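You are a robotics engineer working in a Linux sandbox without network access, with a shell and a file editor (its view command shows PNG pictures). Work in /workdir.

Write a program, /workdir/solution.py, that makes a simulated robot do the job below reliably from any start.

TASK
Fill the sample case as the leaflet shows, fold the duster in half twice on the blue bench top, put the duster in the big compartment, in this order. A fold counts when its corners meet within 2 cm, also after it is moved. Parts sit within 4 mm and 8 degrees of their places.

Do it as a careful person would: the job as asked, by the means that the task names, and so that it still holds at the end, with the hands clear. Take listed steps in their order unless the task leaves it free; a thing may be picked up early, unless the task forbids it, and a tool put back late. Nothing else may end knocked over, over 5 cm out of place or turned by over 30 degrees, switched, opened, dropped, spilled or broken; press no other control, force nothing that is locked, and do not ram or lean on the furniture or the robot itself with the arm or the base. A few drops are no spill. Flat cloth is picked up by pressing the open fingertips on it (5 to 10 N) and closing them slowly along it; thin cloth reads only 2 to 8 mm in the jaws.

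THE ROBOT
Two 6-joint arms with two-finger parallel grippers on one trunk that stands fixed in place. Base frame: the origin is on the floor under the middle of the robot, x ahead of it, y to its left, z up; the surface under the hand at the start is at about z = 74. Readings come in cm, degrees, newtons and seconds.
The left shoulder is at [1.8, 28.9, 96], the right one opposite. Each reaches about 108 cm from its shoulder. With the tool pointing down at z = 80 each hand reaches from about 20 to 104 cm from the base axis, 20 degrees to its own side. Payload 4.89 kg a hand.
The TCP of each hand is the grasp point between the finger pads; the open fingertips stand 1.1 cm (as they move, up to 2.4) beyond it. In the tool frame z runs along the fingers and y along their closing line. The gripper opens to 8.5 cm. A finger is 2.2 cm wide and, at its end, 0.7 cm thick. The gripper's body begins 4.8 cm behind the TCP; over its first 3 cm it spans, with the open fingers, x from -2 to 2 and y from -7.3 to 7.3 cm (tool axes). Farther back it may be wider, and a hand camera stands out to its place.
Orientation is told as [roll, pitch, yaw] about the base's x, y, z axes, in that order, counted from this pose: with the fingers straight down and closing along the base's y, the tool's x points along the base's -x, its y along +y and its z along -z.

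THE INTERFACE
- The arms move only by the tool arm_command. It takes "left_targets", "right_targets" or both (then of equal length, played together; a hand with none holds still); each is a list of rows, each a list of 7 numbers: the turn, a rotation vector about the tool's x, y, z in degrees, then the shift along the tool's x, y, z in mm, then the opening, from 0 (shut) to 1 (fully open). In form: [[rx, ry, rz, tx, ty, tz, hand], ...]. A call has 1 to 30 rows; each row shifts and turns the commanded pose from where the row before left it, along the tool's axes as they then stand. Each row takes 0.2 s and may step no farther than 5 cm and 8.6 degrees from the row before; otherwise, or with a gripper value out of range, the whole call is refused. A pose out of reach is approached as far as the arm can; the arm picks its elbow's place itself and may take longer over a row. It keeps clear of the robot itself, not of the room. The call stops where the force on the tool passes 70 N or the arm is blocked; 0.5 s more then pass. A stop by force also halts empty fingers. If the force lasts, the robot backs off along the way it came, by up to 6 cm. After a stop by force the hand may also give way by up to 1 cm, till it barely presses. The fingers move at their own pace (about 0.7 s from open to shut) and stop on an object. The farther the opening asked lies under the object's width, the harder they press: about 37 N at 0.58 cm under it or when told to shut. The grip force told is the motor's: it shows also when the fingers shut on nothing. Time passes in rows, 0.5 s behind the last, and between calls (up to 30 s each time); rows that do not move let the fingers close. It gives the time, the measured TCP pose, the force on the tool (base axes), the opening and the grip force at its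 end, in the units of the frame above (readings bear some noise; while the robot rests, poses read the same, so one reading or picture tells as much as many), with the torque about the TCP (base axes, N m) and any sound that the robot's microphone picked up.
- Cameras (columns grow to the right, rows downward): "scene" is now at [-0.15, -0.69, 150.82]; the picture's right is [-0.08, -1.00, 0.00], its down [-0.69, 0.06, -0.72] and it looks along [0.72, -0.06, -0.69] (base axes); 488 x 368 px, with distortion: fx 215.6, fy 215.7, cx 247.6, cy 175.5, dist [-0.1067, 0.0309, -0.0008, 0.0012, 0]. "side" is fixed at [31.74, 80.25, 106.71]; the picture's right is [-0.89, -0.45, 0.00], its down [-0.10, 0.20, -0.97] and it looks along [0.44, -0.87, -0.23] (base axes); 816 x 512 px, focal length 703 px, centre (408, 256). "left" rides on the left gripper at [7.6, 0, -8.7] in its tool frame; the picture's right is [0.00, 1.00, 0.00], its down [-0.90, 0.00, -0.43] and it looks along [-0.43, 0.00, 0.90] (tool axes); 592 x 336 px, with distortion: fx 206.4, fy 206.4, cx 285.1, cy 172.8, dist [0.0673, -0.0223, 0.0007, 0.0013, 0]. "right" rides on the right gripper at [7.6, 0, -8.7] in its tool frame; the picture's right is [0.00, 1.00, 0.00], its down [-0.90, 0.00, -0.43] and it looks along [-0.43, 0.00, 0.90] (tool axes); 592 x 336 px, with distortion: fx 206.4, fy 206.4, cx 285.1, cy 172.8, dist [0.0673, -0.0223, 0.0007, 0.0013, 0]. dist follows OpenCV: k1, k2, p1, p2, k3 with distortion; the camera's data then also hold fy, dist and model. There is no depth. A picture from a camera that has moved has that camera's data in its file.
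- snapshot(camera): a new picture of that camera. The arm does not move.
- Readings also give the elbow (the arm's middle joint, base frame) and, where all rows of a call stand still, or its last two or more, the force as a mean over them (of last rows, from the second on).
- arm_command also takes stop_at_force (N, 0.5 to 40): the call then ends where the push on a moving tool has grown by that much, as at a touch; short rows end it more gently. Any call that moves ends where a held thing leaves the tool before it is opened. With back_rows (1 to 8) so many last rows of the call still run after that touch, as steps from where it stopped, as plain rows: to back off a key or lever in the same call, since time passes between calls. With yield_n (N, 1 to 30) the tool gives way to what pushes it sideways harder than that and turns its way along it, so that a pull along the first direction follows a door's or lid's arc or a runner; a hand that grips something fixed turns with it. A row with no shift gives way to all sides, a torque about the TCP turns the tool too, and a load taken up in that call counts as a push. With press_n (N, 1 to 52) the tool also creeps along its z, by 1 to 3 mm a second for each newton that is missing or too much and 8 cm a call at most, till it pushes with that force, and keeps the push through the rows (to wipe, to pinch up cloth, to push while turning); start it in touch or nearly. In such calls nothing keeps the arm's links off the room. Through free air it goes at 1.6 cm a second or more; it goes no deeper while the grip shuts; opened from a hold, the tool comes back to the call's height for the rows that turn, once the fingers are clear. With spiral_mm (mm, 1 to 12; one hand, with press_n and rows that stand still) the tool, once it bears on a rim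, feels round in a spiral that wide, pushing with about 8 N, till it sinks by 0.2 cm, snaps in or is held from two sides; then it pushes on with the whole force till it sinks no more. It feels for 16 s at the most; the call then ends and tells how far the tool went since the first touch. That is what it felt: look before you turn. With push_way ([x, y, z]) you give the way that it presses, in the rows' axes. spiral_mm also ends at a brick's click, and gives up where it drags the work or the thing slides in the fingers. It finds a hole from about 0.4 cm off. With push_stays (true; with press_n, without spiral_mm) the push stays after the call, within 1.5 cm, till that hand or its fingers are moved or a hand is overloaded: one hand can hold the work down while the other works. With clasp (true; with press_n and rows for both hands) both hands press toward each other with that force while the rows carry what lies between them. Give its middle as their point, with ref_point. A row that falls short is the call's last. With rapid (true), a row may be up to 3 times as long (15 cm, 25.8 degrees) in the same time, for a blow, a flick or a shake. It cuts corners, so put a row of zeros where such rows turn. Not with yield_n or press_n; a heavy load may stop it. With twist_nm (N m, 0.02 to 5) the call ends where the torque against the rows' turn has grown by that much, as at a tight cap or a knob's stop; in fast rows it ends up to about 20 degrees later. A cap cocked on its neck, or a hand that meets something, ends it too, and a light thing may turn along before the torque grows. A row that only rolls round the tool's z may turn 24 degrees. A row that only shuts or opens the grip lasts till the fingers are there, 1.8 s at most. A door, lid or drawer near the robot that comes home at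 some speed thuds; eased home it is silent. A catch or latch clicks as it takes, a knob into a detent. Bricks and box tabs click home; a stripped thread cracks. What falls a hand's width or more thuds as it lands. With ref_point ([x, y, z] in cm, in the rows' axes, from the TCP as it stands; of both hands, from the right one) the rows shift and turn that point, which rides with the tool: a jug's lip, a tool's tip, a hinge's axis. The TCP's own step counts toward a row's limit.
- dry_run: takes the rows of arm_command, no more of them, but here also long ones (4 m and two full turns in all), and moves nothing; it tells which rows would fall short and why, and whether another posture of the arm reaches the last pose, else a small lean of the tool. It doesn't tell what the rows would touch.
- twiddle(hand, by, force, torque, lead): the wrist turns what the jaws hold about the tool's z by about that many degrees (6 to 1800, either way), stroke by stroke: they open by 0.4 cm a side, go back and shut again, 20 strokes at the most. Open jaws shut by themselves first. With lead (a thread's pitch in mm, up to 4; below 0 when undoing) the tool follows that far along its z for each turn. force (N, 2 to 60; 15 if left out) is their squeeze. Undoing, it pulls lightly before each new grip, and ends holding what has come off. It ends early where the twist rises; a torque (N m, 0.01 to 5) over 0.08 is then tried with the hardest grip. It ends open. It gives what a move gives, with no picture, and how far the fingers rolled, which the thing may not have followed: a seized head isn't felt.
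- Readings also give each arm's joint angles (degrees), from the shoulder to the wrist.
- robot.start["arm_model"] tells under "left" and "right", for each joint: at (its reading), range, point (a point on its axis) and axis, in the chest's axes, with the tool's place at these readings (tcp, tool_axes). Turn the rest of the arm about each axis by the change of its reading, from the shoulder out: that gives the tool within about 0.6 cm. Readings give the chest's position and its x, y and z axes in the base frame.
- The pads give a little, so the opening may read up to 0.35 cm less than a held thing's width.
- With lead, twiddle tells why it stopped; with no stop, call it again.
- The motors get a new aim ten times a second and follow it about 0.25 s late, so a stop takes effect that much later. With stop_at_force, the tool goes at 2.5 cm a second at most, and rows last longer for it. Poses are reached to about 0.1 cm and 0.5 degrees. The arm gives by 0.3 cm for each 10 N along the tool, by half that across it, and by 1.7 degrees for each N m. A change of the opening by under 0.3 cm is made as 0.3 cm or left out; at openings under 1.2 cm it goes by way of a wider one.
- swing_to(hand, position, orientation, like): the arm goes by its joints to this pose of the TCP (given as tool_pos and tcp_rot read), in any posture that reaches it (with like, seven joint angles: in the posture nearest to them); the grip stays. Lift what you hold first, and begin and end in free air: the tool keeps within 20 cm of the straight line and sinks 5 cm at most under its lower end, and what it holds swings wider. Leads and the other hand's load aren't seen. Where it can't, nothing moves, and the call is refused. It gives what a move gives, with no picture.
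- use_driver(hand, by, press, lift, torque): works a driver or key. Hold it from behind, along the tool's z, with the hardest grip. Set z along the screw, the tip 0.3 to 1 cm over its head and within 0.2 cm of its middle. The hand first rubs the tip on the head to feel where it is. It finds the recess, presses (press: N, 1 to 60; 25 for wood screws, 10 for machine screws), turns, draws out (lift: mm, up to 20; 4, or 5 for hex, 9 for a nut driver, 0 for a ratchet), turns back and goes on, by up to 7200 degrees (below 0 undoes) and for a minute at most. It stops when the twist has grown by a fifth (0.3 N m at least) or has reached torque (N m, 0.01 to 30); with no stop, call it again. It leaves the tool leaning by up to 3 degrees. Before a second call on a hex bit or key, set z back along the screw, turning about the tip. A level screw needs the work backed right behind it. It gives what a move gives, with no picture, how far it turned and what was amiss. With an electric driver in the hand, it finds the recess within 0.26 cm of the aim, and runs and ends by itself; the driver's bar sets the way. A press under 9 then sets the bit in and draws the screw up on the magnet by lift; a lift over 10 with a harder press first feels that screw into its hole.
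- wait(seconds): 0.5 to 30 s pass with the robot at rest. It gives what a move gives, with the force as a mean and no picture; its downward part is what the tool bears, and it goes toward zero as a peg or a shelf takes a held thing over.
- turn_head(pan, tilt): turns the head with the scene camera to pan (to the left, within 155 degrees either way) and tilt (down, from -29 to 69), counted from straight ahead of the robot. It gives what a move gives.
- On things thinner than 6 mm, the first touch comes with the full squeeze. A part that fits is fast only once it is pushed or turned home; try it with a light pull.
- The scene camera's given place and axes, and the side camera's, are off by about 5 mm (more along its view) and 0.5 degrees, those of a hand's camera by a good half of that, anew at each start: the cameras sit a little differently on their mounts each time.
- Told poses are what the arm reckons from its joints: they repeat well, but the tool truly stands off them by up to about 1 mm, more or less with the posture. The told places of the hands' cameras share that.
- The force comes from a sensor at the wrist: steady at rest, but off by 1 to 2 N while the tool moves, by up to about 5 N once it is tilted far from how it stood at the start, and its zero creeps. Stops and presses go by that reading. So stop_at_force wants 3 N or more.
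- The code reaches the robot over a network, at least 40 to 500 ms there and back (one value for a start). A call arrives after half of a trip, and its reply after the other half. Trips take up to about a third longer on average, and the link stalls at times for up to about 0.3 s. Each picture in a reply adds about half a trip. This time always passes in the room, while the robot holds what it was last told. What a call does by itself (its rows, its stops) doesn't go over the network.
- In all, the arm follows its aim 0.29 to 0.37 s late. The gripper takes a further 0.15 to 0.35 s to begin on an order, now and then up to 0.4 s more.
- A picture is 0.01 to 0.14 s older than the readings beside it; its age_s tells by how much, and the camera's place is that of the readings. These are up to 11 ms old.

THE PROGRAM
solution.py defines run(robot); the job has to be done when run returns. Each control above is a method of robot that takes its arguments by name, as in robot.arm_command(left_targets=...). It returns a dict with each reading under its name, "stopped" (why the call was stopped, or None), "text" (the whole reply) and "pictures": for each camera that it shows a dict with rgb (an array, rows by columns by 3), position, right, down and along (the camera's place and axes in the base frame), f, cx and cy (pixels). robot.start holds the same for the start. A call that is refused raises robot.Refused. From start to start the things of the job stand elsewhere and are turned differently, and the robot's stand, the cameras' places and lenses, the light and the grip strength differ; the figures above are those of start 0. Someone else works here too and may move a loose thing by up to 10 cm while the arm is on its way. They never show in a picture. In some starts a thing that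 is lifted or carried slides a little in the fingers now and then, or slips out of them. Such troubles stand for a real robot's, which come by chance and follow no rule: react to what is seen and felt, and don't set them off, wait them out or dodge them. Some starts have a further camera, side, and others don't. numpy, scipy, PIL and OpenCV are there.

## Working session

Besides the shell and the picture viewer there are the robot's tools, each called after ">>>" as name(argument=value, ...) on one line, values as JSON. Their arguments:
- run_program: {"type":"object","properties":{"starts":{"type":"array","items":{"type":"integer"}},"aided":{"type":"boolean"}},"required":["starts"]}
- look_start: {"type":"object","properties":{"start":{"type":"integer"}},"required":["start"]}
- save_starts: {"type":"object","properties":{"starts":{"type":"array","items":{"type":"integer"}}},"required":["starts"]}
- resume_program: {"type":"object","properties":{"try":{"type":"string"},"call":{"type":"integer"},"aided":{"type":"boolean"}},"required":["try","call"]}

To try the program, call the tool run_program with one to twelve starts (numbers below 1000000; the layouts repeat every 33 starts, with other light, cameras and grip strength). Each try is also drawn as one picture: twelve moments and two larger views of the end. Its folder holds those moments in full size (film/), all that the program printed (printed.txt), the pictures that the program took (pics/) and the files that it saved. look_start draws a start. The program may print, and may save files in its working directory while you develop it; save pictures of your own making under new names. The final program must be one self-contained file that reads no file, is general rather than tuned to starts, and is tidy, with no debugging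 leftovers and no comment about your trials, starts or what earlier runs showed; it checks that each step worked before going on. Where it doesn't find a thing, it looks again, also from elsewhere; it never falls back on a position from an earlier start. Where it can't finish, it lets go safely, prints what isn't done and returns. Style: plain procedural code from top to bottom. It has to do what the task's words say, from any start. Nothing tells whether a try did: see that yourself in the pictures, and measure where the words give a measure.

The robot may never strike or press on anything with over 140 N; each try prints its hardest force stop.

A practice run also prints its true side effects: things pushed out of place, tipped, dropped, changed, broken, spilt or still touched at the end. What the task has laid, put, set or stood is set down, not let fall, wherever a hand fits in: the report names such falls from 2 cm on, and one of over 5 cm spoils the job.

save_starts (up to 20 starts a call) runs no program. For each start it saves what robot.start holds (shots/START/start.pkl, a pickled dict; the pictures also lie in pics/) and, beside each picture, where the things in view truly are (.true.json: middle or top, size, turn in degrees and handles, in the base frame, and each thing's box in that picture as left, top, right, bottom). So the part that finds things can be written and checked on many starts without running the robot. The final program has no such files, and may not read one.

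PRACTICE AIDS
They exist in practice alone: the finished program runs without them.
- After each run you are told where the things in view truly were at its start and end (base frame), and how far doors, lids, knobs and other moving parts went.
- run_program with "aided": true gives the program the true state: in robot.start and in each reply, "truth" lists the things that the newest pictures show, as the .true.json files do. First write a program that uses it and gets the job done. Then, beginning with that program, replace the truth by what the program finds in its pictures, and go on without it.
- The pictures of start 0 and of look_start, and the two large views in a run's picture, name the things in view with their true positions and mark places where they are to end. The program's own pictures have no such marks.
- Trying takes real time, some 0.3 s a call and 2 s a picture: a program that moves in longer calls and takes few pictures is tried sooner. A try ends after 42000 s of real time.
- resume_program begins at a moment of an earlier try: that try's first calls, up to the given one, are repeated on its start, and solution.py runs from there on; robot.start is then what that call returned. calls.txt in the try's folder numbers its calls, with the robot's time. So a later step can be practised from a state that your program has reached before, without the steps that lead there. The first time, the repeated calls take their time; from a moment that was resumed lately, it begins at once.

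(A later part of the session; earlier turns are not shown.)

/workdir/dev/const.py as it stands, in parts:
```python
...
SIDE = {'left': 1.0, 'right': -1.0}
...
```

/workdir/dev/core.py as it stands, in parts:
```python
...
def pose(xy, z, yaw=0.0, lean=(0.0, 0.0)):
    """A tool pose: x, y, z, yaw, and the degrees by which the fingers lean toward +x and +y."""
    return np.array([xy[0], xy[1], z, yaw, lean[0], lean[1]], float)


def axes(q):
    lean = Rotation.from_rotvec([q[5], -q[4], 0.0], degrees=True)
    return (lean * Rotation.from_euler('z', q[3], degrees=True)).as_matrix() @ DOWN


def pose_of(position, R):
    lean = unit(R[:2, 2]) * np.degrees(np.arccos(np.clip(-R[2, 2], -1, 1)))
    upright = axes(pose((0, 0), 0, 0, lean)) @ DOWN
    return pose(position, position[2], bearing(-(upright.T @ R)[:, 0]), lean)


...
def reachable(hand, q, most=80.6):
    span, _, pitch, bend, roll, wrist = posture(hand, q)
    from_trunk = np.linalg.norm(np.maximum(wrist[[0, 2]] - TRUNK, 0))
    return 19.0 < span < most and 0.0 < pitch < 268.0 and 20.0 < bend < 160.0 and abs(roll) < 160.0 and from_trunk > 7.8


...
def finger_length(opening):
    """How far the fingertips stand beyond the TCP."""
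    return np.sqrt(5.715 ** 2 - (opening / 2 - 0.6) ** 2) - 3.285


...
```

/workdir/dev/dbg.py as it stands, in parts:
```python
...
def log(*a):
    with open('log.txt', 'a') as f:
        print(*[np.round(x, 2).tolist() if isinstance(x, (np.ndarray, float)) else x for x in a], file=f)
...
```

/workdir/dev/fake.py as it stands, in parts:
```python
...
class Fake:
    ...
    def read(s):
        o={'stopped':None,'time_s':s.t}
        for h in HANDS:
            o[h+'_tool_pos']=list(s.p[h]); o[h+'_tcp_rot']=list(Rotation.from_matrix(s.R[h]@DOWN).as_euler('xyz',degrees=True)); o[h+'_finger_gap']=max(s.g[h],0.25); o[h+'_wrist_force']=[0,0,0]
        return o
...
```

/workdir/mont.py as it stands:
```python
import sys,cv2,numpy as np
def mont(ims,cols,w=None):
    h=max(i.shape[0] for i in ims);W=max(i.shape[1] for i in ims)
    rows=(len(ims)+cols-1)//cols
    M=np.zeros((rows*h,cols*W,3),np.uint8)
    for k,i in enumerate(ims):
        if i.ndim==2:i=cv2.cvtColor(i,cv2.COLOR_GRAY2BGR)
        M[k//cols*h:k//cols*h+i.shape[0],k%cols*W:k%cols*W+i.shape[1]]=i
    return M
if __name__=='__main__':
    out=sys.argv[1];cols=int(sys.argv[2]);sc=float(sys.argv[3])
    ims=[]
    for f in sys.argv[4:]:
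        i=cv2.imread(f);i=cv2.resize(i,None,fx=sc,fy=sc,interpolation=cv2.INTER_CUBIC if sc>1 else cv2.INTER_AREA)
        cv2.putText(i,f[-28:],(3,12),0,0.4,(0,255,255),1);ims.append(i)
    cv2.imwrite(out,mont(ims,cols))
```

```bash
cd /workdir && cat lg.py; for s in 4 6 17 20; do echo "--- $s"; awk '/== fold 1 True/{f=1} f' runs/017_start$s/log.txt | head -60 | cut -c1-330 | grep -av "^== box" | sed 's/F \[[^]]*\]//g; s/real [0-9]* //' | head -32; done
```

```text
import sys,re
# compact log: lg.py run [from to]
lo,hi=(int(sys.argv[2]),int(sys.argv[3])) if len(sys.argv)>2 else (0,9999); n=0
for l in open(f'runs/{sys.argv[1]}/log.txt'):
    m=re.search(r'#(\d+)',l)
    if m: n=int(m[1])
    if not lo<=n<=hi: continue
    l=re.sub(r' t [\d.]+ real \d+','',l.rstrip()); l=re.sub(r'F \[.*?\] ','',l)
    if l.startswith('look'): l=re.sub(r' [lr] \[.*?\] gap [\d.]+','',l)
    print(l.replace(', ',',').replace('  ',' ')[:260])
--- 4
== fold 1 True
look #115 t 253.3 l [72.1, 34.2, 106.7, -0.0, -0.1, 0.1]  gap 8.51  ([[62.0, 21.3, 74.5], [62.5, 21.6, 74.1], [62.0, 21.7, 74.3], [62.2, 21.6, 74.4]], 0.26, 76.1)
== attempt 3 2
== fit [15.46, 14.64, 14.79] [0.58, 0.22, 0.51, 0.36, 0.4, 0.3]
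look #117 t 255.9 l [64.0, 30.1, 102.6, -0.0, -0.1, 0.1]  gap 8.51  ([[62.0, 21.3, 74.5], [62.5, 21.6, 74.1], [62.0, 21.7, 74.3], [62.2, 21.6, 74.4]], 0.26, 76.1)
   edge [61.22, 28.71, 5.28] 15.46
   overhangs [-2.95, -3.58]
slid #119 t 262.1 l [59.9, 30.2, 75.6, -0.0, 0.4, -0.3]  gap 8.09  ([[54.9, 22.7, 74.4], [55.7, 22.9, 73.4], [54.9, 23.1, 74.1], [55.2, 23.0, 74.3]], 0.24, 76.1)
look #122 t 265.0 l [64.0, 30.2, 102.7, 0.0, -0.1, -0.2]  gap 8.51  ([[55.4, 22.7, 72.4], [56.2, 22.9, 72.0], [55.5, 23.1, 72.1], [55.7, 22.9, 72.4]], 0.24, 76.1)
   edge [55.36, 30.26, 0.0] 15.36
   overhangs [2.09, 2.69]
slid #124 t 270.8 l [68.0, 30.1, 75.6, 0.0, -0.1, -0.2]  gap 8.09  ([[59.3, 22.5, 74.5], [59.8, 22.7, 74.1], [59.2, 22.9, 74.3], [59.5, 22.7, 74.4]], 0.26, 75.8)
look #127 t 273.7 l [64.0, 30.1, 102.7, -0.0, 0.1, -0.3]  gap 8.51  ([[59.3, 22.5, 74.5], [59.8, 22.7, 74.1], [59.2, 22.9, 74.3], [59.5, 22.7, 74.4]], 0.25, 76.0)
   edge [59.2, 30.09, 0.0] 15.36
   overhangs [-1.27, -1.15]
slid #129 t 279.5 l [59.9, 30.2, 75.6, 0.1, -0.0, 0.1]  gap 8.09  ([[55.0, 22.6, 74.4], [55.7, 22.8, 73.5], [55.0, 23.0, 74.1], [55.2, 22.8, 74.3]], 0.25, 76.0)
look #132 t 282.4 l [63.8, 30.2, 102.8, -0.0, 0.1, -0.3]  gap 8.51  ([[55.4, 22.5, 72.5], [56.2, 22.8, 72.1], [55.5, 23.0, 72.2], [55.7, 22.8, 72.5]], 0.24, 76.0)
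   edge [55.48, 30.26, 0.0] 15.36
   overhangs [2.05, 2.57]
slid #134 t 288.2 l [68.1, 30.1, 75.6, 0.0, 0.0, 0.0]  gap 8.09  ([[59.1, 22.4, 74.5], [59.7, 22.6, 74.1], [59.2, 22.8, 74.3], [59.4, 22.6, 74.4]], 0.26, 75.8)
look #137 t 291.2 l [63.9, 30.2, 102.8, 0.0, 0.2, 0.1]  gap 8.51  ([[59.2, 22.4, 74.5], [59.7, 22.6, 74.1], [59.2, 22.8, 74.3], [59.4, 22.6, 74.4]], 0.26, 76.0)
   edge [59.2, 30.01, 0.0] 15.36
   overhangs [-1.15, -1.15]
slid #139 t 296.9 l [59.9, 30.2, 75.6, -0.0, 0.2, -0.3]  gap 8.09  ([[54.9, 22.6, 74.3], [55.6, 22.8, 73.4], [54.9, 23.0, 74.0], [55.2, 22.8, 74.2]], 0.25, 76.0)
look #142 t 299.9 l [63.9, 30.0, 102.7, -0.0, -0.1, 0.1]  gap 8.51  ([[55.4, 22.5, 72.6], [56.3, 22.8, 72.2], [55.5, 23.0, 72.2], [55.7, 22.7, 72.6]], 0.24, 76.0)
   edge [55.48, 30.2, 0.0] 15.36
   overhangs [2.05, 2.57]
slid #144 t 305.6 l [68.1, 30.2, 75.6, -0.0, 0.2, -0.1]  gap 8.09  ([[59.2, 22.5, 74.5], [59.8, 22.7, 74.1], [59.2, 22.9, 74.3], [59.5, 22.7, 74.4]], 0.25, 75.8)
look #147 t 308.5 l [63.9, 30.2, 102.8, -0.0, 0.3, 0.0]  gap 8.51  ([[59.2, 22.5, 74.5], [59.8, 22.7, 74.1], [59.2, 22.9, 74.3], [59.5, 22.7, 74.4]], 0.25, 76.0)
   edge [59.2, 30.16, 0.0] 15.24
   overhangs [-1.15, -1.15]
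slid #149 t 314.2 l [59.9, 30.2, 75.6, -0.0, 0.2, -0.1]  gap 8.09  ([[55.0, 22.6, 74.4], [55.7, 22.7, 73.5], [55.0, 22.9, 74.1], [55.2, 22.8, 74.3]], 0.25, 76.0)
--- 6
== fold 1 True
look #121 t 264.1 l [72.1, 33.0, 106.6, 0.0, -0.1, -0.1]  gap 8.52  ([[60.6, 32.9, 74.6], [60.9, 32.7, 75.1], [61.1, 34.3, 74.2], [60.8, 33.6, 74.5]], 0.27, 76.4)
== attempt 3 2
== fit [15.96, 14.88, 14.64] [0.36, 0.76, 1.61, 0.73, 1.49, 0.91]
look #123 t 266.8 l [63.9, 28.8, 102.7, 0.0, -0.1, -0.1]  gap 8.52  ([[60.6, 32.9, 74.6], [60.9, 32.7, 75.1], [61.1, 34.3, 74.2], [60.8, 33.6, 74.5]], 0.27, 76.4)
   edge [60.76, 26.11, 0.0] 15.84
   overhangs [-2.76, -3.0]
slid #125 t 273.0 l [60.0, 28.9, 75.6, -0.1, 0.2, 0.3]  gap 8.04  ([[54.7, 35.6, 73.5], [54.9, 35.5, 74.5], [55.4, 37.0, 73.0], [55.0, 36.3, 73.2]], 0.26, 75.3)
look #128 t 276.0 l [63.8, 28.9, 102.8, -0.0, 0.3, -0.1]  gap 8.52  ([[55.3, 35.7, 72.2], [55.1, 35.6, 73.4], [56.8, 37.0, 71.4], [56.1, 36.3, 71.7]], 0.25, 75.4)
   edge [55.38, 28.91, 1.5] 15.57
   overhangs [2.76, 2.4]
scooped #130 t 283.4 l [57.6, 35.1, 77.8, -101.6, 57.2, -24.1]  gap 6.53 r [57.6, 23.0, 77.9, 102.1, 56.8, 24.0]  gap 6.53  ([[55.1, 35.6, 76.4], [55.6, 35.4, 77.1], [56.6, 36.8, 74.6], [56.2, 36.1, 75.0]], 0.24, 77.1)
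taken #131 t 286.8 l [55.6, 35.3, 75.4, -101.6, 57.4, -24.0]  gap 0.84 r [55.5, 22.8, 75.8, 102.1, 58.0, 24.4]  gap 0.43  ([[54.4, 35.3, 76.2], [54.8, 35.3, 76.2], [57.2, 36.7, 74.0], [56.6, 36.0, 74.4]], 0.25, 76.2)
   stow [74.13, 5.09] -7.63
brought #132 t 291.7 l [77.6, 11.0, 93.8, -101.1, 16.5, -22.6]  gap 0.55 r [76.2, -1.2, 93.4, 86.0, 21.0, 17.4]  gap 0.36  ([[76.9, 10.9, 95.0], [77.4, 11.0, 94.7], [78.2, 12.4, 91.6], [77.9, 11.7, 92.5]], 0.07, 95.0)
brought #133 t 295.5 l [69.0, 12.1, 77.8, -106.2, 39.3, -27.8]  gap 0.55 r [67.3, -0.4, 77.7, 90.7, 45.4, 16.2]  gap 0.36  ([[67.8, 12.1, 78.6], [68.4, 12.2, 78.6], [70.5, 13.3, 76.0], [69.8, 12.8, 76.6]], 0.22, 78.6)
opened #134 t 299.4 l [70.0, 12.0, 78.7, -106.2, 39.3, -27.8]  gap 3.0 r [68.4, -0.6, 78.7, 90.7, 45.3, 16.3]  gap 3.0  ([[67.7, 11.8, 79.0], [68.2, 11.9, 79.0], [70.7, 13.2, 76.2], [70.0, 12.8, 76.8]], 0.22, 79.0)
released #135 t 302.4 l [70.6, 16.4, 80.7, -106.2, 39.3, -27.8]  gap 3.0 r [67.8, -5.1, 80.7, 90.8, 45.3, 16.2]  gap 3.0  ([[66.4, 11.6, 76.1], [67.0, 11.7, 76.9], [69.7, 13.3, 74.6], [67.8, 12.8, 74.6]], 0.23, 77.4)
== stow True
look #139 t 315.2 l [75.7, 5.2, 98.7, 0.1, -0.1, -0.0]  gap 8.52  ([[66.4, 11.6, 76.1], [67.0, 11.7, 76.9], [69.7, 13.3, 74.6], [67.8, 12.8, 74.6]], 0.23, 77.4)
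== fit [16.92, 14.28, 12.84] [0.61, 1.96, 3.14, 1.84, 3.71, 1.36]
--- 17
== fold 1 True
look #149 t 313.1 l [77.2, 30.7, 106.6, 0.0, -0.1, -0.1]  gap 8.53  ([[67.0, 17.4, 74.2], [67.9, 17.3, 74.1], [67.5, 16.9, 74.4], [67.4, 17.1, 74.3]], 0.26, 75.7)
== attempt 3 2
== fit [15.17, 14.98, 15.14] [0.91, 0.22, 0.57, 0.5, 0.71, 0.54]
look #151 t 315.1 l [68.9, 26.8, 102.6, 0.0, 0.0, -0.2]  gap 8.53  ([[67.0, 17.4, 74.2], [67.9, 17.3, 74.1], [67.5, 16.9, 74.4], [67.4, 17.1, 74.3]], 0.26, 75.7)
   edge [66.19, 24.28, 7.09] 15.18
   overhangs [-2.72, -3.8]
slid #153 t 321.4 l [64.8, 26.7, 75.5, -0.0, 0.3, -0.1]  gap 8.09  ([[59.7, 19.7, 74.0], [60.6, 19.5, 73.7], [60.1, 19.2, 74.4], [60.1, 19.4, 74.2]], 0.25, 75.7)
look #156 t 324.4 l [68.9, 26.7, 102.7, 0.0, 0.0, 0.0]  gap 8.53  ([[60.6, 19.8, 71.4], [61.5, 19.6, 71.7], [60.5, 19.2, 72.3], [60.7, 19.5, 72.0]], 0.24, 75.7)
   edge [60.52, 26.79, 0.0] 15.12
   overhangs [2.48, 2.48]
scooped #158 t 331.7 l [62.6, 32.5, 77.8, -101.5, 56.9, -24.0]  gap 6.53 r [62.6, 20.9, 77.8, 101.5, 57.4, 24.0]  gap 6.55  ([[61.4, 19.8, 75.0], [61.6, 19.7, 74.9], [60.3, 19.4, 76.5], [60.3, 19.6, 76.2]], 0.24, 77.1)
taken #159 t 335.1 l [60.5, 32.7, 75.5, -101.9, 57.2, -24.2]  gap 1.04 r [60.5, 20.7, 75.7, 101.6, 58.1, 24.3]  gap 0.57  ([[61.2, 19.8, 75.1], [62.1, 19.8, 74.7], [59.3, 19.6, 76.6], [59.2, 20.0, 76.2]], 0.25, 76.7)
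   stow [88.43, -4.27] 2.65
brought #160 t 339.7 l [91.0, 1.8, 93.7, -91.1, 19.9, -19.4]  gap 0.99 r [91.7, -10.1, 93.4, 96.1, 17.6, 21.0]  gap 0.52  ([[91.8, -11.0, 92.6], [92.2, -11.0, 91.7], [91.4, -11.2, 94.8], [91.1, -10.9, 94.7]], 0.06, 94.8)
brought #161 t 343.6 l [82.1, 1.5, 77.6, -95.6, 43.8, -20.2]  gap 1.04 r [82.7, -10.5, 77.6, 101.0, 41.8, 24.2]  gap 0.52  ([[83.3, -11.4, 77.0], [84.0, -11.4, 76.3], [81.9, -11.6, 78.9], [81.7, -11.3, 78.6]], 0.2, 78.9)
opened #162 t 346.6 l [83.3, 1.5, 78.7, -95.6, 43.8, -20.2]  gap 2.96 r [83.8, -10.5, 78.7, 101.0, 41.7, 24.2]  gap 2.99  ([[83.4, -11.4, 77.3], [84.1, -11.2, 76.6], [81.7, -11.6, 79.1], [81.6, -11.2, 79.0]], 0.2, 79.2)
released #163 t 348.9 l [83.0, 6.1, 80.7, -95.5, 43.8, -20.3]  gap 2.96 r [84.0, -15.1, 80.6, 101.0, 41.7, 24.2]  gap 2.99  ([[77.8, -5.7, 75.4], [80.1, -6.4, 74.6], [78.4, -6.8, 75.7], [78.2, -6.4, 75.5]], 0.22, 79.5)
== stow True
look #167 t 360.6 r [88.0, -12.4, 98.5, -0.2, 4.7, -0.5]  gap 8.53  ([[76.8, -3.1, 75.4], [80.0, -3.5, 74.6], [77.3, -4.3, 76.1], [77.2, -3.9, 76.0]], 0.23, 77.8)
== fit [16.92, 12.77, 15.08] [3.22, 0.41, 2.82, 0.89, 1.3, 2.83]
--- 20
== fold 1 True
look #130 t 307.3 l [72.1, 1.9, 106.8, 0.1, -0.2, 0.1]  gap 8.5  ([[60.9, 7.4, 74.2], [61.0, 7.2, 74.4], [61.1, 7.4, 74.6], [61.2, 7.2, 74.1]], 0.26, 75.6)
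== attempt 3 2
== fit [15.17, 14.82, 14.77] [0.22, 0.22, 0.22, 0.36, 0.2, 0.2]
look #132 t 309.5 l [63.9, -2.0, 102.7, -0.3, 0.4, -0.2]  gap 8.47  ([[60.9, 7.4, 74.2], [61.0, 7.2, 74.4], [61.1, 7.4, 74.6], [61.2, 7.2, 74.1]], 0.26, 75.6)
   edge [60.74, -0.02, -2.22] 15.21
   overhangs [-2.95, -2.47]
slid #134 t 316.4 l [59.8, -2.1, 75.6, 0.0, 0.2, 0.0]  gap 8.05  ([[55.7, 5.4, 71.9], [55.7, 5.3, 72.4], [55.2, 5.4, 73.5], [56.5, 5.1, 71.6]], 0.25, 75.6)
look #137 t 319.8 l [64.0, -2.0, 102.7, -0.0, 0.1, -0.2]  gap 8.47  ([[56.1, 5.4, 71.6], [56.0, 5.3, 72.1], [55.7, 5.5, 72.6], [57.0, 5.1, 71.4]], 0.24, 75.6)
   edge [55.63, -1.82, -1.57] 15.24
   overhangs [2.21, 2.57]
scooped #139 t 327.2 l [57.7, 3.6, 77.8, -101.9, 56.8, -23.9]  gap 6.51 r [57.6, -7.8, 77.8, 102.0, 56.9, 24.3]  gap 6.47  ([[56.2, 5.4, 75.0], [55.7, 5.2, 76.0], [55.8, 5.4, 76.2], [56.7, 5.0, 74.8]], 0.24, 76.8)
taken #140 t 331.8 l [55.6, 3.9, 75.5, -101.6, 57.5, -24.4]  gap 0.73 r [55.5, -8.0, 75.3, 102.0, 56.7, 24.2]  gap 1.19  ([[56.4, 5.2, 74.6], [54.6, 4.4, 76.1], [55.0, 5.4, 76.1], [57.3, 5.0, 74.2]], 0.26, 76.6)
   stow [74.26, -25.07] 1.26
brought #141 t 336.1 l [77.0, -19.2, 93.5, -92.2, 19.3, -19.7]  gap 0.49 r [77.0, -31.0, 94.0, 94.6, 19.1, 20.9]  gap 1.15  ([[77.1, -17.9, 92.4], [76.5, -18.6, 94.6], [76.8, -17.7, 94.4], [77.5, -18.0, 91.5]], 0.07, 94.6)
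brought #142 t 340.0 l [68.1, -19.3, 77.7, -97.1, 43.3, -21.2]  gap 0.49 r [68.3, -31.1, 77.7, 99.7, 42.5, 23.0]  gap 1.15  ([[68.7, -18.0, 76.8], [67.2, -18.7, 78.5], [67.6, -17.8, 78.4], [69.5, -18.1, 76.1]], 0.2, 78.5)
opened #143 t 343.1 l [69.2, -19.3, 78.6, -97.4, 43.4, -21.2]  gap 3.01 r [69.4, -31.2, 78.6, 99.6, 42.4, 23.1]  gap 3.01  ([[68.7, -18.2, 77.2], [67.3, -18.6, 79.0], [67.7, -18.0, 79.1], [69.8, -18.3, 76.1]], 0.2, 79.1)
released #144 t 345.6 l [69.1, -14.7, 80.6, -97.4, 43.4, -21.2]  gap 3.01 r [69.6, -35.8, 80.7, 99.6, 42.4, 23.1]  gap 3.01  ([[67.1, -18.7, 74.6], [65.9, -18.8, 75.5], [66.4, -18.3, 75.9], [68.4, -18.4, 74.6]], 0.21, 77.4)
== stow True
look #148 t 358.4 r [75.7, -25.1, 98.8, 0.1, 0.0, -0.1]  gap 8.5  ([[67.1, -18.7, 74.6], [65.9, -18.8, 75.5], [66.4, -18.3, 75.9], [68.4, -18.4, 74.6]], 0.21, 77.4)
== fit [16.5, 13.4, 12.34] [1.2, 2.0, 0.71, 1.33, 0.81, 2.53]
```

```bash
cd /workdir && python3 tl.py 017_start16 017_start7 017_start9 017_start10 | cut -c1-900; python3 lg.py 017_start16 60 125 | grep -v "^==" | cut -c1-200 | head -60
```

```text
017_start16 [left -6.08 front 58.05 {}] L23 
  A0/0 box[17.88,12.89]0.74 p#26(0.24) side e8.5 e2.8 e0.4 d3.7 t#38(0.24) e-6.2 e1.7 e1.7 e0.5 R53 d4.6 t#57(0.21) e0.2 R64 spread True L68 
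  A1/0 box[32.84,23.52]0.78 L70 edge[62.22,11.63,16.8]29.13 slid L75 edge[60.9,12.0,5.31]29.13 slid L80 edge[56.74,12.61,-0.13]28.98 slid L85 edge[59.5,12.92,2.42]29.02 slid L90 edge[56.74,12.8,-0.31]29.11 slid L95 edge[59.58,13.03,1.67]29.02 slid L100 edge[56.74,12.68,-0.38]29.11 slid fold 0 False L106 
  A2/0 box[32.78,23.62]0.77 L108 edge[59.68,13.0,1.78]29.02 slid L113 edge[56.66,12.76,-0.39]29.13 slid L118 edge[59.63,13.02,1.98]28.93 slid L123 edge[56.7,12.79,-0.41]29.13 slid L128 edge[59.72,12.93,2.08]28.98 slid L133 edge[56.69,12.83,-0.51]29.18 slid L138 edge[59.66,13.01,1.63]28.97 slid fold 0 False L144 
  A3/0 p#147(0.39) side e7.2 e0.6 d4.1 t#157(0.27) e3.1 e2.0 e0.4 R168 d3.8 t#172(0.21) e2.4 e-0.1 R181 spread True L185 
  A4/0 box[29.41,26.68]0.96 L187 edge[59.69,9.67,7.3]29.1 slid L192 edge[56.03,12.97,-1.63]29.25 t#195(0.21,0.21) below below fold 0 False R211 L215 
  A5/0 box[30.37,14.73]0.96 p#218(0.39) side e8.3 e2.4 e1.1 e0.4 d3.8 t#232(0.27) e2.0 e2.5 e1.3 e0.0 R245 d3.3 t#249(0.21) e2.9 e-0.1 R258 spread True L262 
  A6/0 box[29.42,27.65]0.94 L264 edge[59.01,11.22,3.83]28.94 slid L269 edge[56.22,12.74,-1.1]28.96 t#272(0.15,0.21)
017_start7 [left 9.86 front 58.0 {}] L25 
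  A0/0 box[18.81,15.04]0.74 p#28(0.24) e6.8 e2.4 e1.2 e0.1 d3.4 t#42(0.84) e1.6 e1.2 e0.3 R53 d4.6 t#57(0.24) e1.8 e-0.1 R66 spread True L70 
  A1/0 box[29.31,27.27]0.92 L72 edge[58.35,30.6,-0.5]28.98 slid L77 edge[56.1,28.74,0.53]28.93 t#80(0.24,0.2) below R89 fold 0 True L93 
  A2/1 box[30.33,15.07]0.95 fit [30.33, 15.02, 14.76] [0.91, 1.21, 28.11, 29.18, 28.05, 29.22] L95 edge[67.84,13.81,86.96]15.01 slid L100 edge[60.27,28.38,2.3]15.14 slid L105 edge[54.97,21.69,2.6]15.01 slid L110 edge[59.77,21.7,1.29]15.22 slid L115 edge[55.21,21.95,-0.85]14.97 slid L120 edge[59.96,21.95,-0.81]14.96 slid L125 edge[55.13,21.9,-0.11]14.98 slid fold 1 False L131 
  A3/1 box[29.88,14.88]0.97 fit [14.88, 29.28, 29.88] [0.9, 0.98, 28.01, 28.9, 28.0, 28.9] L133 edge[60.04,21.86,0.0]15.0 slid L138 edge[55.12,21.86,0.0]14.88 slid L143 edge[59.89,21.8,0.25]14.98 slid L148 edge[55.18,21.87,-0.57]15.0 slid L153 edge[59.89,21.85,-0.36]14.97 slid L158 edge[55.15,21.92,-0.3]14.9 slid L163 edge[59.94,21.84,-0.27]15.06 slid fold 1 False L169 
  A4/1 p#172(0.24) side e6.8 e2.7 e1.6 e0.8 d3.0 t#186(0.2) e-5.2 e1.0 e0.3 R199 d2.3 t#203(0.28) STOP 9 (right hand): the held thing left the tool ! spread False R210 L213 
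  A5/0 box[22.96,16.32]0.67 p#216(0.08) R219 spread False
017_start9 [left 15.33 front 58.0 {}] L25 
  A0/0 box[20.81,14.46]0.72 p#28(0.36) e-4.8 e2.5 e0.8 d4.1 t#42(0.29) e-6.8 e1.6 e0.8 R55 d4.9 t#59(0.17) e-5.0 e2.9 e-0.1 R72 spread True L76 
  A1/0 box[26.46,23.54]0.57 p#79(0.19) side e8.6 e3.2 e3.4 e1.8 e1.3 e0.2 d3.5 t#97(0.19) e1.4 e1.8 e1.5 e1.4 e1.2 e0.2 R114 d3.7 t#118(0.17) e3.9 e-0.3 R127 spread True L131 
  A2/0 box[29.79,29.31]0.97 L133 edge[59.05,34.26,3.26]29.29 slid L138 edge[56.35,34.25,0.79]29.07 t#141(0.19,0.19) below R150 fold 0 True L154 
  A3/1 box[29.76,14.88]0.97 fit [29.76, 14.64, 14.64] [0.36, 0.22, 29.3, 29.5, 29.6, 29.2] L156 edge[68.92,49.6,-90.0]14.64 slid L161 edge[59.83,34.8,-1.86]14.95 slid L166 edge[55.76,27.14,3.53]14.75 t#169(0.36,0.29) below R178 fold 1 True L182 
  A4/2 box[15.12,15.08]0.96 fit [15.12, 14.7, 15.05] [0.4, 0.2, 0.36, 0.54, 0.36, 0.54] L184 edge[60.94,26.27,5.35]15.12 slid L189 edge[55.6,27.3,0.0]15.0 slid L194 edge[58.96,27.36,-0.03]15.12 slid L199 edge[55.72,27.31,0.0]14.88 slid L204 edge[59.0,27.51,-0.6]15.01 slid L209 edge[55.72,27.27,0.0]15.0 slid L214 edge[58.96,27.41,0.0]15.0 slid stow False L221 
  A5/2 box[15.02,13.38]0.96 fit [15.02, 12.85, 13.33] [0.81, 0.22, 1.02, 0.32, 0.22, 0.98] L223 edge[55.72,27.31,0.0]15.0 slid L228 edge[58.96,27.36,0.0]15.12 slid L233 edge[55.78,27.48,-0.96]15.11 slid L238 edge[58.96,27.35,0.0]15.09 slid L243 edge[55.79,27.35,-0.71]15.01 slid L248 edge[58.96,27.37,0.0]15.0 slid L253 edge[55.72,27.28,0.0]14.88 slid stow False L259 
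  A6/2 p#262(0.43) side e3.4
017_start10 [left 9.74 front 62.95 {}] L25 
  A0/0 box[20.74,14.49]0.72 p#28(0.2) e9.9 e1.8 e1.2 e0.5 d3.9 t#42(0.2) e0.7 R49 d4.5 t#53(0.2) e2.0 e-0.7 R62 spread True L66 
  A1/0 box[29.29,27.79]0.81 L68 edge[65.02,28.64,4.31]29.28 slid L73 edge[61.57,28.39,1.47]29.05 t#76(0.2,0.16) below R85 fold 0 True L89 
  A2/1 box[30.45,15.47]0.95 fit [30.45, 15.09, 14.97] [29.01, 29.01, 1.8, 1.8, 29.69, 28.42] L91 edge[71.95,13.14,88.71]15.73 slid L96 edge[64.98,28.25,3.76]15.46 slid L101 edge[60.21,21.67,2.73]15.42 t#104(0.28,0.28) below R113 fold 1 True L117 
  A3/2 box[16.2,15.2]0.96 fit [16.2, 15.03, 15.16] [1.79, 1.26, 2.28, 1.72, 0.63, 2.67] L119 edge[64.11,16.04,10.11]16.22 slid L124 edge[60.28,21.8,0.0]15.84 t#127(0.4,0.56) R131 stow True L135 box[17.15,14.69]0.9 fit [17.15, 13.93, 14.23] [1.22, 1.04, 2.6, 1.51, 1.7, 1.91]
brought #60 l [80.9,25.7,81.8,-89.9,-0.2,-39.8] gap 0.15 r [81.0,0.2,81.8,90.0,0.1,40.2] gap 0.21 ([[81.0,0.8,82.1],[80.9,25.4,83.8],[57.3,25.4,74.9],[66.4,-2.4,74.1]],0.67,83.8)
head #61 ([[81.0,0.8,82.1],[80.9,25.4,83.8],[57.3,25.4,74.9],[66.4,-2.4,74.1]],0.67,83.8)
  excess 23 0.21
released #64 l [81.0,30.8,85.4,-89.9,-0.2,-39.8] gap 4.56 r [81.0,-4.9,85.5,90.0,0.1,39.8] gap 4.56 ([[83.5,-1.7,74.8],[74.9,25.3,74.2],[58.0,25.5,74.9],[66.5,-2.4,74.1]],0.7,76.4)
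look #68 ([[83.5,-1.7,74.8],[74.9,25.3,74.2],[58.0,25.5,74.9],[66.5,-2.4,74.1]],0.7,76.4)
look #70 ([[83.5,-1.7,74.8],[74.9,25.3,74.2],[58.0,25.5,74.9],[66.5,-2.4,74.1]],0.7,76.4)
  edge [62.22,11.63,16.8] 29.13
  overhangs [-0.07,-6.93]
slid #72 l [75.1,12.9,75.5,0.3,0.3,-0.1] gap 8.07 ([[80.4,-5.1,74.7],[75.8,22.3,74.3],[59.4,26.5,74.8],[62.3,-2.6,74.1]],0.68,76.3)
look #75 ([[80.4,-5.2,74.6],[75.8,22.4,74.2],[59.4,26.4,74.8],[62.2,-2.6,74.1]],0.69,76.3)
  edge [60.9,12.0,5.31] 29.13
  overhangs [-1.15,-3.43]
slid #77 l [60.7,13.0,75.4,-0.1,0.2,-0.0] gap 8.13 ([[75.0,-5.3,74.7],[72.1,22.6,74.2],[56.4,27.4,72.8],[56.9,-1.9,73.9]],0.65,76.3)
look #80 ([[75.0,-5.3,74.7],[72.1,22.6,74.2],[56.4,27.4,72.7],[56.9,-1.9,73.8]],0.65,76.3)
  edge [56.74,12.61,-0.13] 28.98
  overhangs [1.37,1.63]
slid #82 l [68.0,12.9,75.4,-0.4,0.2,-0.2] gap 8.13 ([[76.7,-5.4,75.0],[75.0,22.9,74.2],[58.7,27.2,74.9],[60.1,-1.7,74.1]],0.7,76.3)
look #85 ([[76.7,-5.4,75.0],[75.0,22.9,74.2],[58.7,27.3,74.9],[60.1,-1.7,74.1]],0.7,76.3)
  edge [59.5,12.92,2.42] 29.02
  overhangs [-0.3,-1.39]
slid #87 l [60.8,13.0,75.4,-0.0,0.2,0.0] gap 8.13 ([[74.6,-5.4,74.7],[72.3,22.7,74.2],[56.5,27.5,73.0],[56.8,-1.8,73.8]],0.66,76.3)
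look #90 ([[74.5,-5.4,74.7],[72.3,22.7,74.2],[56.5,27.5,72.9],[56.8,-1.8,73.8]],0.66,76.3)
  edge [56.74,12.8,-0.31] 29.11
  overhangs [1.34,1.63]
slid #92 l [68.0,13.0,75.4,-0.5,0.1,-0.2] gap 8.13 ([[76.5,-5.4,75.0],[75.2,22.9,74.2],[59.0,27.4,74.9],[60.0,-1.6,74.1]],0.7,76.4)
look #95 ([[76.5,-5.4,75.0],[75.2,22.9,74.2],[59.0,27.4,74.9],[60.0,-1.6,74.1]],0.7,76.4)
  edge [59.58,13.03,1.67] 29.02
  overhangs [-0.56,-1.37]
slid #97 l [60.8,12.9,75.4,0.3,0.1,0.0] gap 8.07 ([[74.4,-5.4,74.8],[72.4,22.6,74.2],[56.5,27.4,73.0],[56.9,-1.9,73.8]],0.66,76.3)
look #100 ([[74.3,-5.4,74.8],[72.4,22.6,74.2],[56.5,27.4,73.0],[56.9,-1.9,73.8]],0.66,76.3)
  edge [56.74,12.68,-0.38] 29.11
  overhangs [1.37,1.61]
slid #102 l [68.1,12.9,75.4,-0.3,0.1,-0.0] gap 8.13 ([[76.5,-5.4,75.0],[75.3,22.9,74.2],[59.0,27.3,74.9],[60.1,-1.6,74.1]],0.7,76.4)
look #106 ([[76.5,-5.4,75.0],[75.3,22.9,74.2],[59.0,27.3,74.9],[60.1,-1.7,74.1]],0.7,76.4)
look #108 ([[76.5,-5.4,75.0],[75.3,22.9,74.2],[59.0,27.3,74.9],[60.1,-1.7,74.1]],0.7,76.4)
  edge [59.68,13.0,1.78] 29.02
  overhangs [-0.65,-1.51]
slid #110 l [60.8,13.0,75.4,-0.1,0.4,-0.0] gap 8.07 ([[74.2,-5.4,74.8],[72.3,22.6,74.2],[56.5,27.5,73.0],[56.8,-1.9,73.7]],0.66,76.3)
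look #113 ([[74.1,-5.4,74.8],[72.3,22.6,74.2],[56.5,27.5,72.9],[56.8,-1.9,73.7]],0.66,76.3)
  edge [56.66,12.76,-0.39] 29.13
  overhangs [1.37,1.73]
slid #115 l [68.0,12.9,75.4,-0.1,-0.0,-0.1] gap 8.13 ([[76.5,-5.3,75.0],[75.2,23.0,74.2],[59.0,27.4,74.9],[60.1,-1.6,74.1]],0.7,76.4)
look #118 ([[76.5,-5.3,75.0],[75.2,23.0,74.2],[59.0,27.4,74.9],[60.1,-1.6,74.1]],0.7,76.4)
  edge [59.63,13.02,1.98] 28.93
  overhangs [-0.55,-1.51]
slid #120 l [60.7,12.9,75.4,0.2,0.2,0.0] gap 8.13 ([[74.3,-5.3,74.8],[72.4,22.8,74.2],[56.5,27.5,73.0],[56.9,-1.8,73.8]],0.66,76.3)
look #123 ([[74.2,-5.3,74.8],[72.3,22.8,74.2],[56.5,27.5,72.9],[56.8,-1.8,73.8]],0.66,76.3)
  edge [56.7,12.79,-0.41] 29.13
  overhangs [1.37,1.61]
slid #125 l [68.1,13.0,75.4,-0.2,-0.1,0.0] gap 8.13 ([[76.6,-5.2,75.0],[75.4,23.1,74.2],[59.0,27.3,74.9],[60.2,-1.7,74.1]],0.7,76.4)
```

```bash
cd /workdir && cat > dev/t24.py <<'EOF'
import re,sys,glob,numpy as np,ast
def corners(l):
    m=re.search(r'\((\[\[.*?\]\])',l); return np.array(ast.literal_eval(m[1]))
for f in sorted(glob.glob('runs/%s_start*/log.txt'%sys.argv[1])):
    L=open(f).read().split('\n'); front=None; folds=0
    for i,l in enumerate(L):
        if l.startswith('zone'): front=round(float(l.split()[3]))
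        if l.startswith('== attempt'): folds=int(l.split()[3])
        if l.startswith('scooped') and L[i-1].startswith('   overhangs'):
            seen=L[i-1].split('overhangs')[1]
            C=corners(L[i-3]); T=corners(L[i+1]); S=corners(L[i])
            k=[j for j in range(4) if C[j,0]<front]
            k.sort(key=lambda j:(-round(C[j,1]/8),C[j,2]))
            print(f.split('/')[1][4:],folds,seen,' | '.join('out %.1f dn %.1f len %.1f -> %.1f %.1f'%(front-C[j,0],74.1-C[j,2],np.hypot(front-C[j,0],max(74.1-C[j,2],0)),front-T[j,0],T[j,2]-74.1) for j in k), re.findall(r'gap ([\d.]+)',L[i+1]))
EOF
python3 dev/t24.py 017 | sort -k2,2 -s
```

```text
start10 0  [1.67, 1.4] out 1.8 dn 1.6 len 2.4 -> 0.7 0.4 | out 0.9 dn 0.2 len 0.9 -> 1.5 0.5 ['0.2', '0.16']
start16 0  [1.73, 2.21] out 1.5 dn 0.6 len 1.6 -> 1.8 1.1 | out 2.2 dn 0.6 len 2.3 -> 2.2 1.3 ['0.21', '0.21']
start16 0  [1.61, 2.09] out 1.5 dn 1.4 len 2.1 -> 1.3 0.6 | out 1.9 dn 0.8 len 2.1 -> 2.1 1.3 ['0.15', '0.21']
start17 0  [1.88, 1.88] out 1.8 dn 1.8 len 2.5 -> 2.1 1.1 | out 1.3 dn 0.4 len 1.4 -> 1.7 1.1 ['0.23', '0.21']
start18 0  [1.59, 1.59] out 1.1 dn 0.5 len 1.2 -> 1.6 1.3 | out 1.4 dn 1.8 len 2.3 -> 2.4 0.8 ['0.24', '0.8']
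start2 0  [1.7, 1.69] out 1.7 dn 1.3 len 2.1 -> 2.1 1.3 | out 1.8 dn 1.2 len 2.2 -> 2.4 1.4 ['0.2', '0.2']
start20 0  [1.73, 1.73] out 2.0 dn 0.8 len 2.2 -> 2.1 1.3 | out 1.6 dn 1.0 len 1.9 -> 2.0 1.3 ['0.21', '0.21']
start25 0  [2.0, 1.88] out 2.0 dn 1.0 len 2.2 -> 2.3 1.4 | out 1.7 dn 0.7 len 1.8 -> 2.1 1.3 ['0.2', '0.2']
start4 0  [1.97, 1.99] out 1.7 dn 1.5 len 2.3 -> 2.3 1.7 | out 1.8 dn 0.5 len 1.9 -> 1.9 1.2 ['0.2', '0.2']
start6 0  [1.56, 1.8] out 1.6 dn 1.9 len 2.5 -> 2.8 1.9 | out 1.5 dn 0.0 len 1.5 -> 1.7 1.1 ['0.24', '0.2']
start7 0  [2.02, 1.92] out 1.9 dn 1.5 len 2.4 -> 2.7 1.7 | out 1.6 dn 0.5 len 1.7 -> 1.8 1.1 ['0.24', '0.2']
start8 0  [1.61, 1.73] out 1.3 dn 1.4 len 1.9 -> 2.4 1.9 | out 1.3 dn 0.4 len 1.4 -> 1.5 1.0 ['0.19', '0.19']
start9 0  [1.92, 1.68] out 1.8 dn 1.4 len 2.3 -> 2.4 1.9 | out 1.7 dn 1.0 len 2.0 -> 2.1 1.4 ['0.19', '0.19']
start10 1  [2.19, 2.43] out 2.1 dn 2.3 len 3.1 -> 3.1 1.7 | out 2.3 dn 0.7 len 2.4 -> 2.6 1.5 ['0.28', '0.28']
start17 1  [2.12, 2.12] out 1.9 dn 1.5 len 2.4 -> 2.5 1.7 | out 1.4 dn 1.5 len 2.1 -> 2.0 1.3 ['0.31', '0.23']
start18 1  [1.94, 2.31] out 2.1 dn 2.0 len 2.9 -> 2.5 1.5 | out 2.3 dn 0.7 len 2.4 -> 2.3 1.5 ['0.28', '0.28']
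start2 1  [1.93, 2.17] out 1.8 dn 2.4 len 3.0 -> 1.6 0.0 | out 2.3 dn 1.7 len 2.9 -> 2.7 1.6 ['0.23', '1.13']
start20 1  [1.85, 2.32] out 1.8 dn 2.3 len 2.9 -> 2.9 1.5 | out 2.0 dn 2.2 len 3.0 -> 3.3 1.9 ['0.35', '0.28']
start25 1  [2.24, 2.24] out 0.8 dn 1.7 len 1.9 -> 1.6 1.1 | out 2.3 dn 0.8 len 2.4 -> 2.8 1.8 ['0.32', '0.29']
start4 1  [1.97, 1.97] out 1.7 dn 1.6 len 2.3 -> 2.0 1.3 | out 1.8 dn 1.5 len 2.3 -> 2.5 1.7 ['1.09', '0.26']
start6 1  [2.16, 2.16] out 1.7 dn 2.5 len 3.0 -> 1.8 1.1 | out 2.2 dn 1.1 len 2.5 -> 2.1 1.3 ['0.29', '0.32']
start8 1  [2.09, 2.45] out 2.1 dn 1.9 len 2.8 -> 3.0 1.6 | out 2.1 dn 1.5 len 2.6 -> 2.7 1.6 ['0.29', '0.29']
start9 1  [1.92, 1.9] out 1.6 dn 1.6 len 2.3 -> 1.9 1.1 | out 1.7 dn 1.5 len 2.3 -> 2.2 1.4 ['0.36', '0.29']
start10 2  [2.67, 2.63] out 2.8 dn 0.9 len 2.9 -> 3.2 2.0 | out 2.0 dn 0.4 len 2.0 -> 2.3 1.5 | out 1.7 dn 2.5 len 3.0 -> 3.0 1.6 | out 1.9 dn -0.3 len 1.9 -> 1.9 1.3 ['0.4', '0.56']
start17 2  [2.48, 2.48] out 2.4 dn 2.7 len 3.6 -> 1.8 1.0 | out 1.5 dn 2.4 len 2.8 -> 0.9 0.6 | out 2.3 dn 2.1 len 3.1 -> 3.8 2.1 | out 2.5 dn 1.8 len 3.1 -> 3.7 2.5 ['1.04', '0.57']
start18 2  [2.35, 2.55] out 1.5 dn 2.6 len 3.0 -> 0.9 -0.1 | out 2.0 dn 1.9 len 2.8 -> 3.0 1.0 | out 2.5 dn 1.7 len 3.0 -> 3.4 1.5 | out 2.5 dn 0.5 len 2.5 -> 2.6 1.9 ['1.2', '1.2']
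start2 2  [2.41, 2.29] out 1.4 dn 2.7 len 3.0 -> 1.4 0.7 | out 1.7 dn 2.4 len 2.9 -> 2.0 1.1 | out 0.9 dn 1.4 len 1.7 -> 1.4 0.9 | out 2.5 dn 0.3 len 2.5 -> 1.7 1.2 ['0.39', '0.47']
start20 2  [2.21, 2.57] out 1.0 dn 2.7 len 2.9 -> 0.7 0.1 | out 1.9 dn 2.5 len 3.1 -> 1.6 0.5 | out 2.0 dn 2.0 len 2.8 -> 3.4 2.0 | out 2.3 dn 1.5 len 2.7 -> 3.0 2.0 ['0.73', '1.19']
start25 2  [2.96, 3.17] out 2.3 dn 1.9 len 3.0 -> 2.5 1.5 | out 1.9 dn 1.6 len 2.5 -> 1.9 1.0 | out 2.1 dn 1.4 len 2.5 -> 2.2 1.4 | out 3.3 dn 0.7 len 3.4 -> 2.7 1.9 ['1.27', '0.48']
start6 2  [2.76, 2.4] out 1.2 dn 2.7 len 3.0 -> 0.8 -0.1 | out 1.9 dn 2.4 len 3.1 -> 1.4 0.3 | out 2.7 dn 1.9 len 3.3 -> 3.6 2.1 | out 2.9 dn 0.7 len 3.0 -> 3.2 2.1 ['0.84', '0.43']
start8 2  [2.68, 2.57] out 2.0 dn 1.9 len 2.8 -> 2.4 1.3 | out 2.6 dn 1.8 len 3.2 -> 3.4 2.1 | out 1.8 dn 1.4 len 2.3 -> 2.3 1.4 | out 2.6 dn 1.2 len 2.9 -> 3.1 2.1 ['0.45', '0.93']
```

```bash
cd /workdir && cat dev/off.py | head -50; cat > dev/t25.py <<'EOF'
exec(open('/workdir/dev/off.py').read())
def level(hand,tip,swing,slant,camera,opening):
    level = axes(pose((0, 0), 0, -90 * SIDE[hand] * camera, (90, 0)))
    swung = Rotation.from_euler('zyz', [-SIDE[hand] * slant, swing, 0], degrees=True).as_matrix()
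    return pose_of(tip + swung @ (-finger_length(opening), 0, opening / 2), swung @ level)
for camera in (1,-1):
 for hand,y in (('left',45),('left',30),('left',5),('left',-10),('right',25),('right',15),('right',0),('right',-10)):
  print(camera,hand,y,end=': ')
  for slant in (10,20,30,40,50,60):
    ok=[s for s in range(-30,41,5) if all(reachable(hand,level(hand,np.array([57.0,y,z]),s,slant,camera,o),80) for z,o in ((71.5,4.5),(74.2,4.5),(74.2,0)))]
    print(slant,(min(ok),max(ok)) if ok else None,end='  ')
  print()
EOF
python3 dev/t25.py
```

```text
import pickle,glob,os,sys,time
sys.path.insert(0,'/workdir')
from mont import mont
exec(open('/workdir/dev/const.py').read()); exec(open('/workdir/dev/core.py').read()); exec(open('/workdir/dev/see.py').read()); exec(open('/workdir/dev/parts.py').read())
exec(open('/workdir/dev/clsee.py').read())
def log(*a): pass
np.set_printoptions(precision=2,suppress=True,linewidth=200)
DEBUG=0
def shots(run,n=999):
    out=[]; G={}
    for f in sorted(glob.glob(f'/workdir/runs/{run}/s[0-9]*.pkl'),key=lambda f:int(os.path.basename(f)[1:].split('_')[0])):
        d=pickle.load(open(f,'rb')); d['cam']=f[:-4].split('_')[-1]; d['file']=os.path.basename(f); out.append(d)
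        if len(out)<=n: d['pic']=balanced(d['pic'],G.get(d['cam'],np.ones(3,np.float32))); G[d['cam']]=d['pic']['gain']; d['pic']['shown']=past_fingers(d['pic'],d['now'].get(d['cam']+'_finger_gap',0))
    return out
def tr(d,name): return [t for t in d['now'].get('truth') or [] if t['name']==name]
def tcase(d):
    t=[t for t in tr(d,'sample case') if t['centre'][0]>60]; return np.array(t[0]['centre'][:2]+[t[0]['yaw']],float) if t else None
def bgr(p): return cv2.cvtColor(p['rgb'],cv2.COLOR_RGB2BGR)

def tparts(d):
    out={}
    st=tr(d,'neon sample')
    if len(st)==8: out.update(zip(STICKS,st))
    for n in PARTS[8:]:
        if tr(d,n): out[n]=tr(d,n)[0]
    return out
def shot(run,n):
    f=glob.glob(f'/workdir/runs/{run}/s{n:03d}_*.pkl')[0]; d=pickle.load(open(f,'rb')); d['cam']=f[:-4].split('_')[-1]
    p=d['pic']
    if d['cam'] in d.get('error',{}): p=corrected(p,d['error'][d['cam']])
    d['pic']=balanced(p,np.ones(3,np.float32)); d['pic']['shown']=past_fingers(d['pic'],d['now'].get(d['cam']+'_finger_gap',0)); return d
def nums(run): return sorted(int(os.path.basename(f)[1:].split('_')[0]) for f in glob.glob(f'/workdir/runs/{run}/s[0-9]*.pkl'))

def draw_cloth(d,size=48,cell=0.16,label='',centre=None,z=74.2):
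    t=(tr(d,'duster') or [None])[0]; state.setdefault('front',56); ol=cloth_outline(d['pic'])
    c=centre if centre is not None else (ol.max(0)+ol.min(0))/2 if ol is not None else np.array(t['centre'][:2])
    o=c-size/2; im=plan_view(d['pic'],bgr(d['pic']),o,(size+.001,size+.001),cell,z); P=lambda p:tuple(int(v) for v in ((np.array(p[:2])-o)[::-1]/cell))
    if ol is not None:
        for k in cloth_corners(ol):
            col=(0,120,0) if squareness(k)>0.4 else (90,90,90)
            for e,r in zip(k['edges'],k['runs']): cv2.line(im,P(k['tip']),P(k['tip']+e*min(r,4)),col,1)
            cv2.putText(im,'%d/%.1f'%(k['angle'],squareness(k)),P(k['tip']-heading(k['inward'])*2+(0,-2)),0,0.33,(255,255,255),1)
    if t:
        for k,p in enumerate(t['own_corners']):
            cv2.circle(im,P(p),3,(0,0,255),1); cv2.putText(im,f'{k}',P(np.array(p[:2])+0.8),0,0.35,(0,0,255),1)
    cv2.putText(im,f"{label} {t and t['lies_open']}",(3,12),0,0.4,(255,255,255),1)
    return im
1 left 45: 10 (40, 40)  20 (40, 40)  30 (35, 40)  40 (-30, -30)  50 (-30, 25)  60 (-30, 35)  
1 left 30: 10 (30, 40)  20 (30, 40)  30 (25, 40)  40 (20, 40)  50 (35, 40)  60 None  
1 left 5: 10 (10, 40)  20 (15, 40)  30 (20, 40)  40 (20, 40)  50 (15, 40)  60 (10, 40)  
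1 left -10: 10 (-10, 40)  20 (-5, 40)  30 (-5, 40)  40 (0, 40)  50 (0, 40)  60 (-5, 40)  
1 right 25: 10 (-15, 40)  20 (-25, 40)  30 (-30, 40)  40 (-30, 40)  50 (-30, 40)  60 (-30, 40)  
1 right 15: 10 (-20, 40)  20 (-15, 40)  30 (-10, 40)  40 (-10, 40)  50 (-10, 40)  60 (-15, 40)  
1 right 0: 10 (5, 40)  20 (10, 40)  30 (10, 40)  40 (15, 40)  50 (15, 40)  60 (10, 40)  
1 right -10: 10 (15, 40)  20 (20, 40)  30 (25, 40)  40 (20, 40)  50 (20, 40)  60 (10, 40)  
-1 left 45: 10 (40, 40)  20 (40, 40)  30 (35, 40)  40 (30, 40)  50 (-25, 40)  60 (-30, 40)  
-1 left 30: 10 (30, 40)  20 (30, 40)  30 (25, 40)  40 (20, 40)  50 (35, 40)  60 (40, 40)  
-1 left 5: 10 (10, 40)  20 (15, 40)  30 (20, 40)  40 (20, 40)  50 (15, 40)  60 (10, 40)  
-1 left -10: 10 (-10, 40)  20 (-5, 40)  30 (-5, 40)  40 (0, 40)  50 (0, 40)  60 (-5, 40)  
-1 right 25: 10 (-15, 40)  20 (-25, 40)  30 (-30, 40)  40 (-30, 40)  50 (-30, 40)  60 (-30, 40)  
-1 right 15: 10 (-20, 40)  20 (-15, 40)  30 (-10, 40)  40 (-10, 40)  50 (-10, 40)  60 (-15, 40)  
-1 right 0: 10 (5, 40)  20 (10, 40)  30 (10, 40)  40 (15, 40)  50 (15, 40)  60 (10, 40)  
-1 right -10: 10 (15, 40)  20 (20, 40)  30 (25, 40)  40 (20, 40)  50 (20, 40)  60 (10, 40)  
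```

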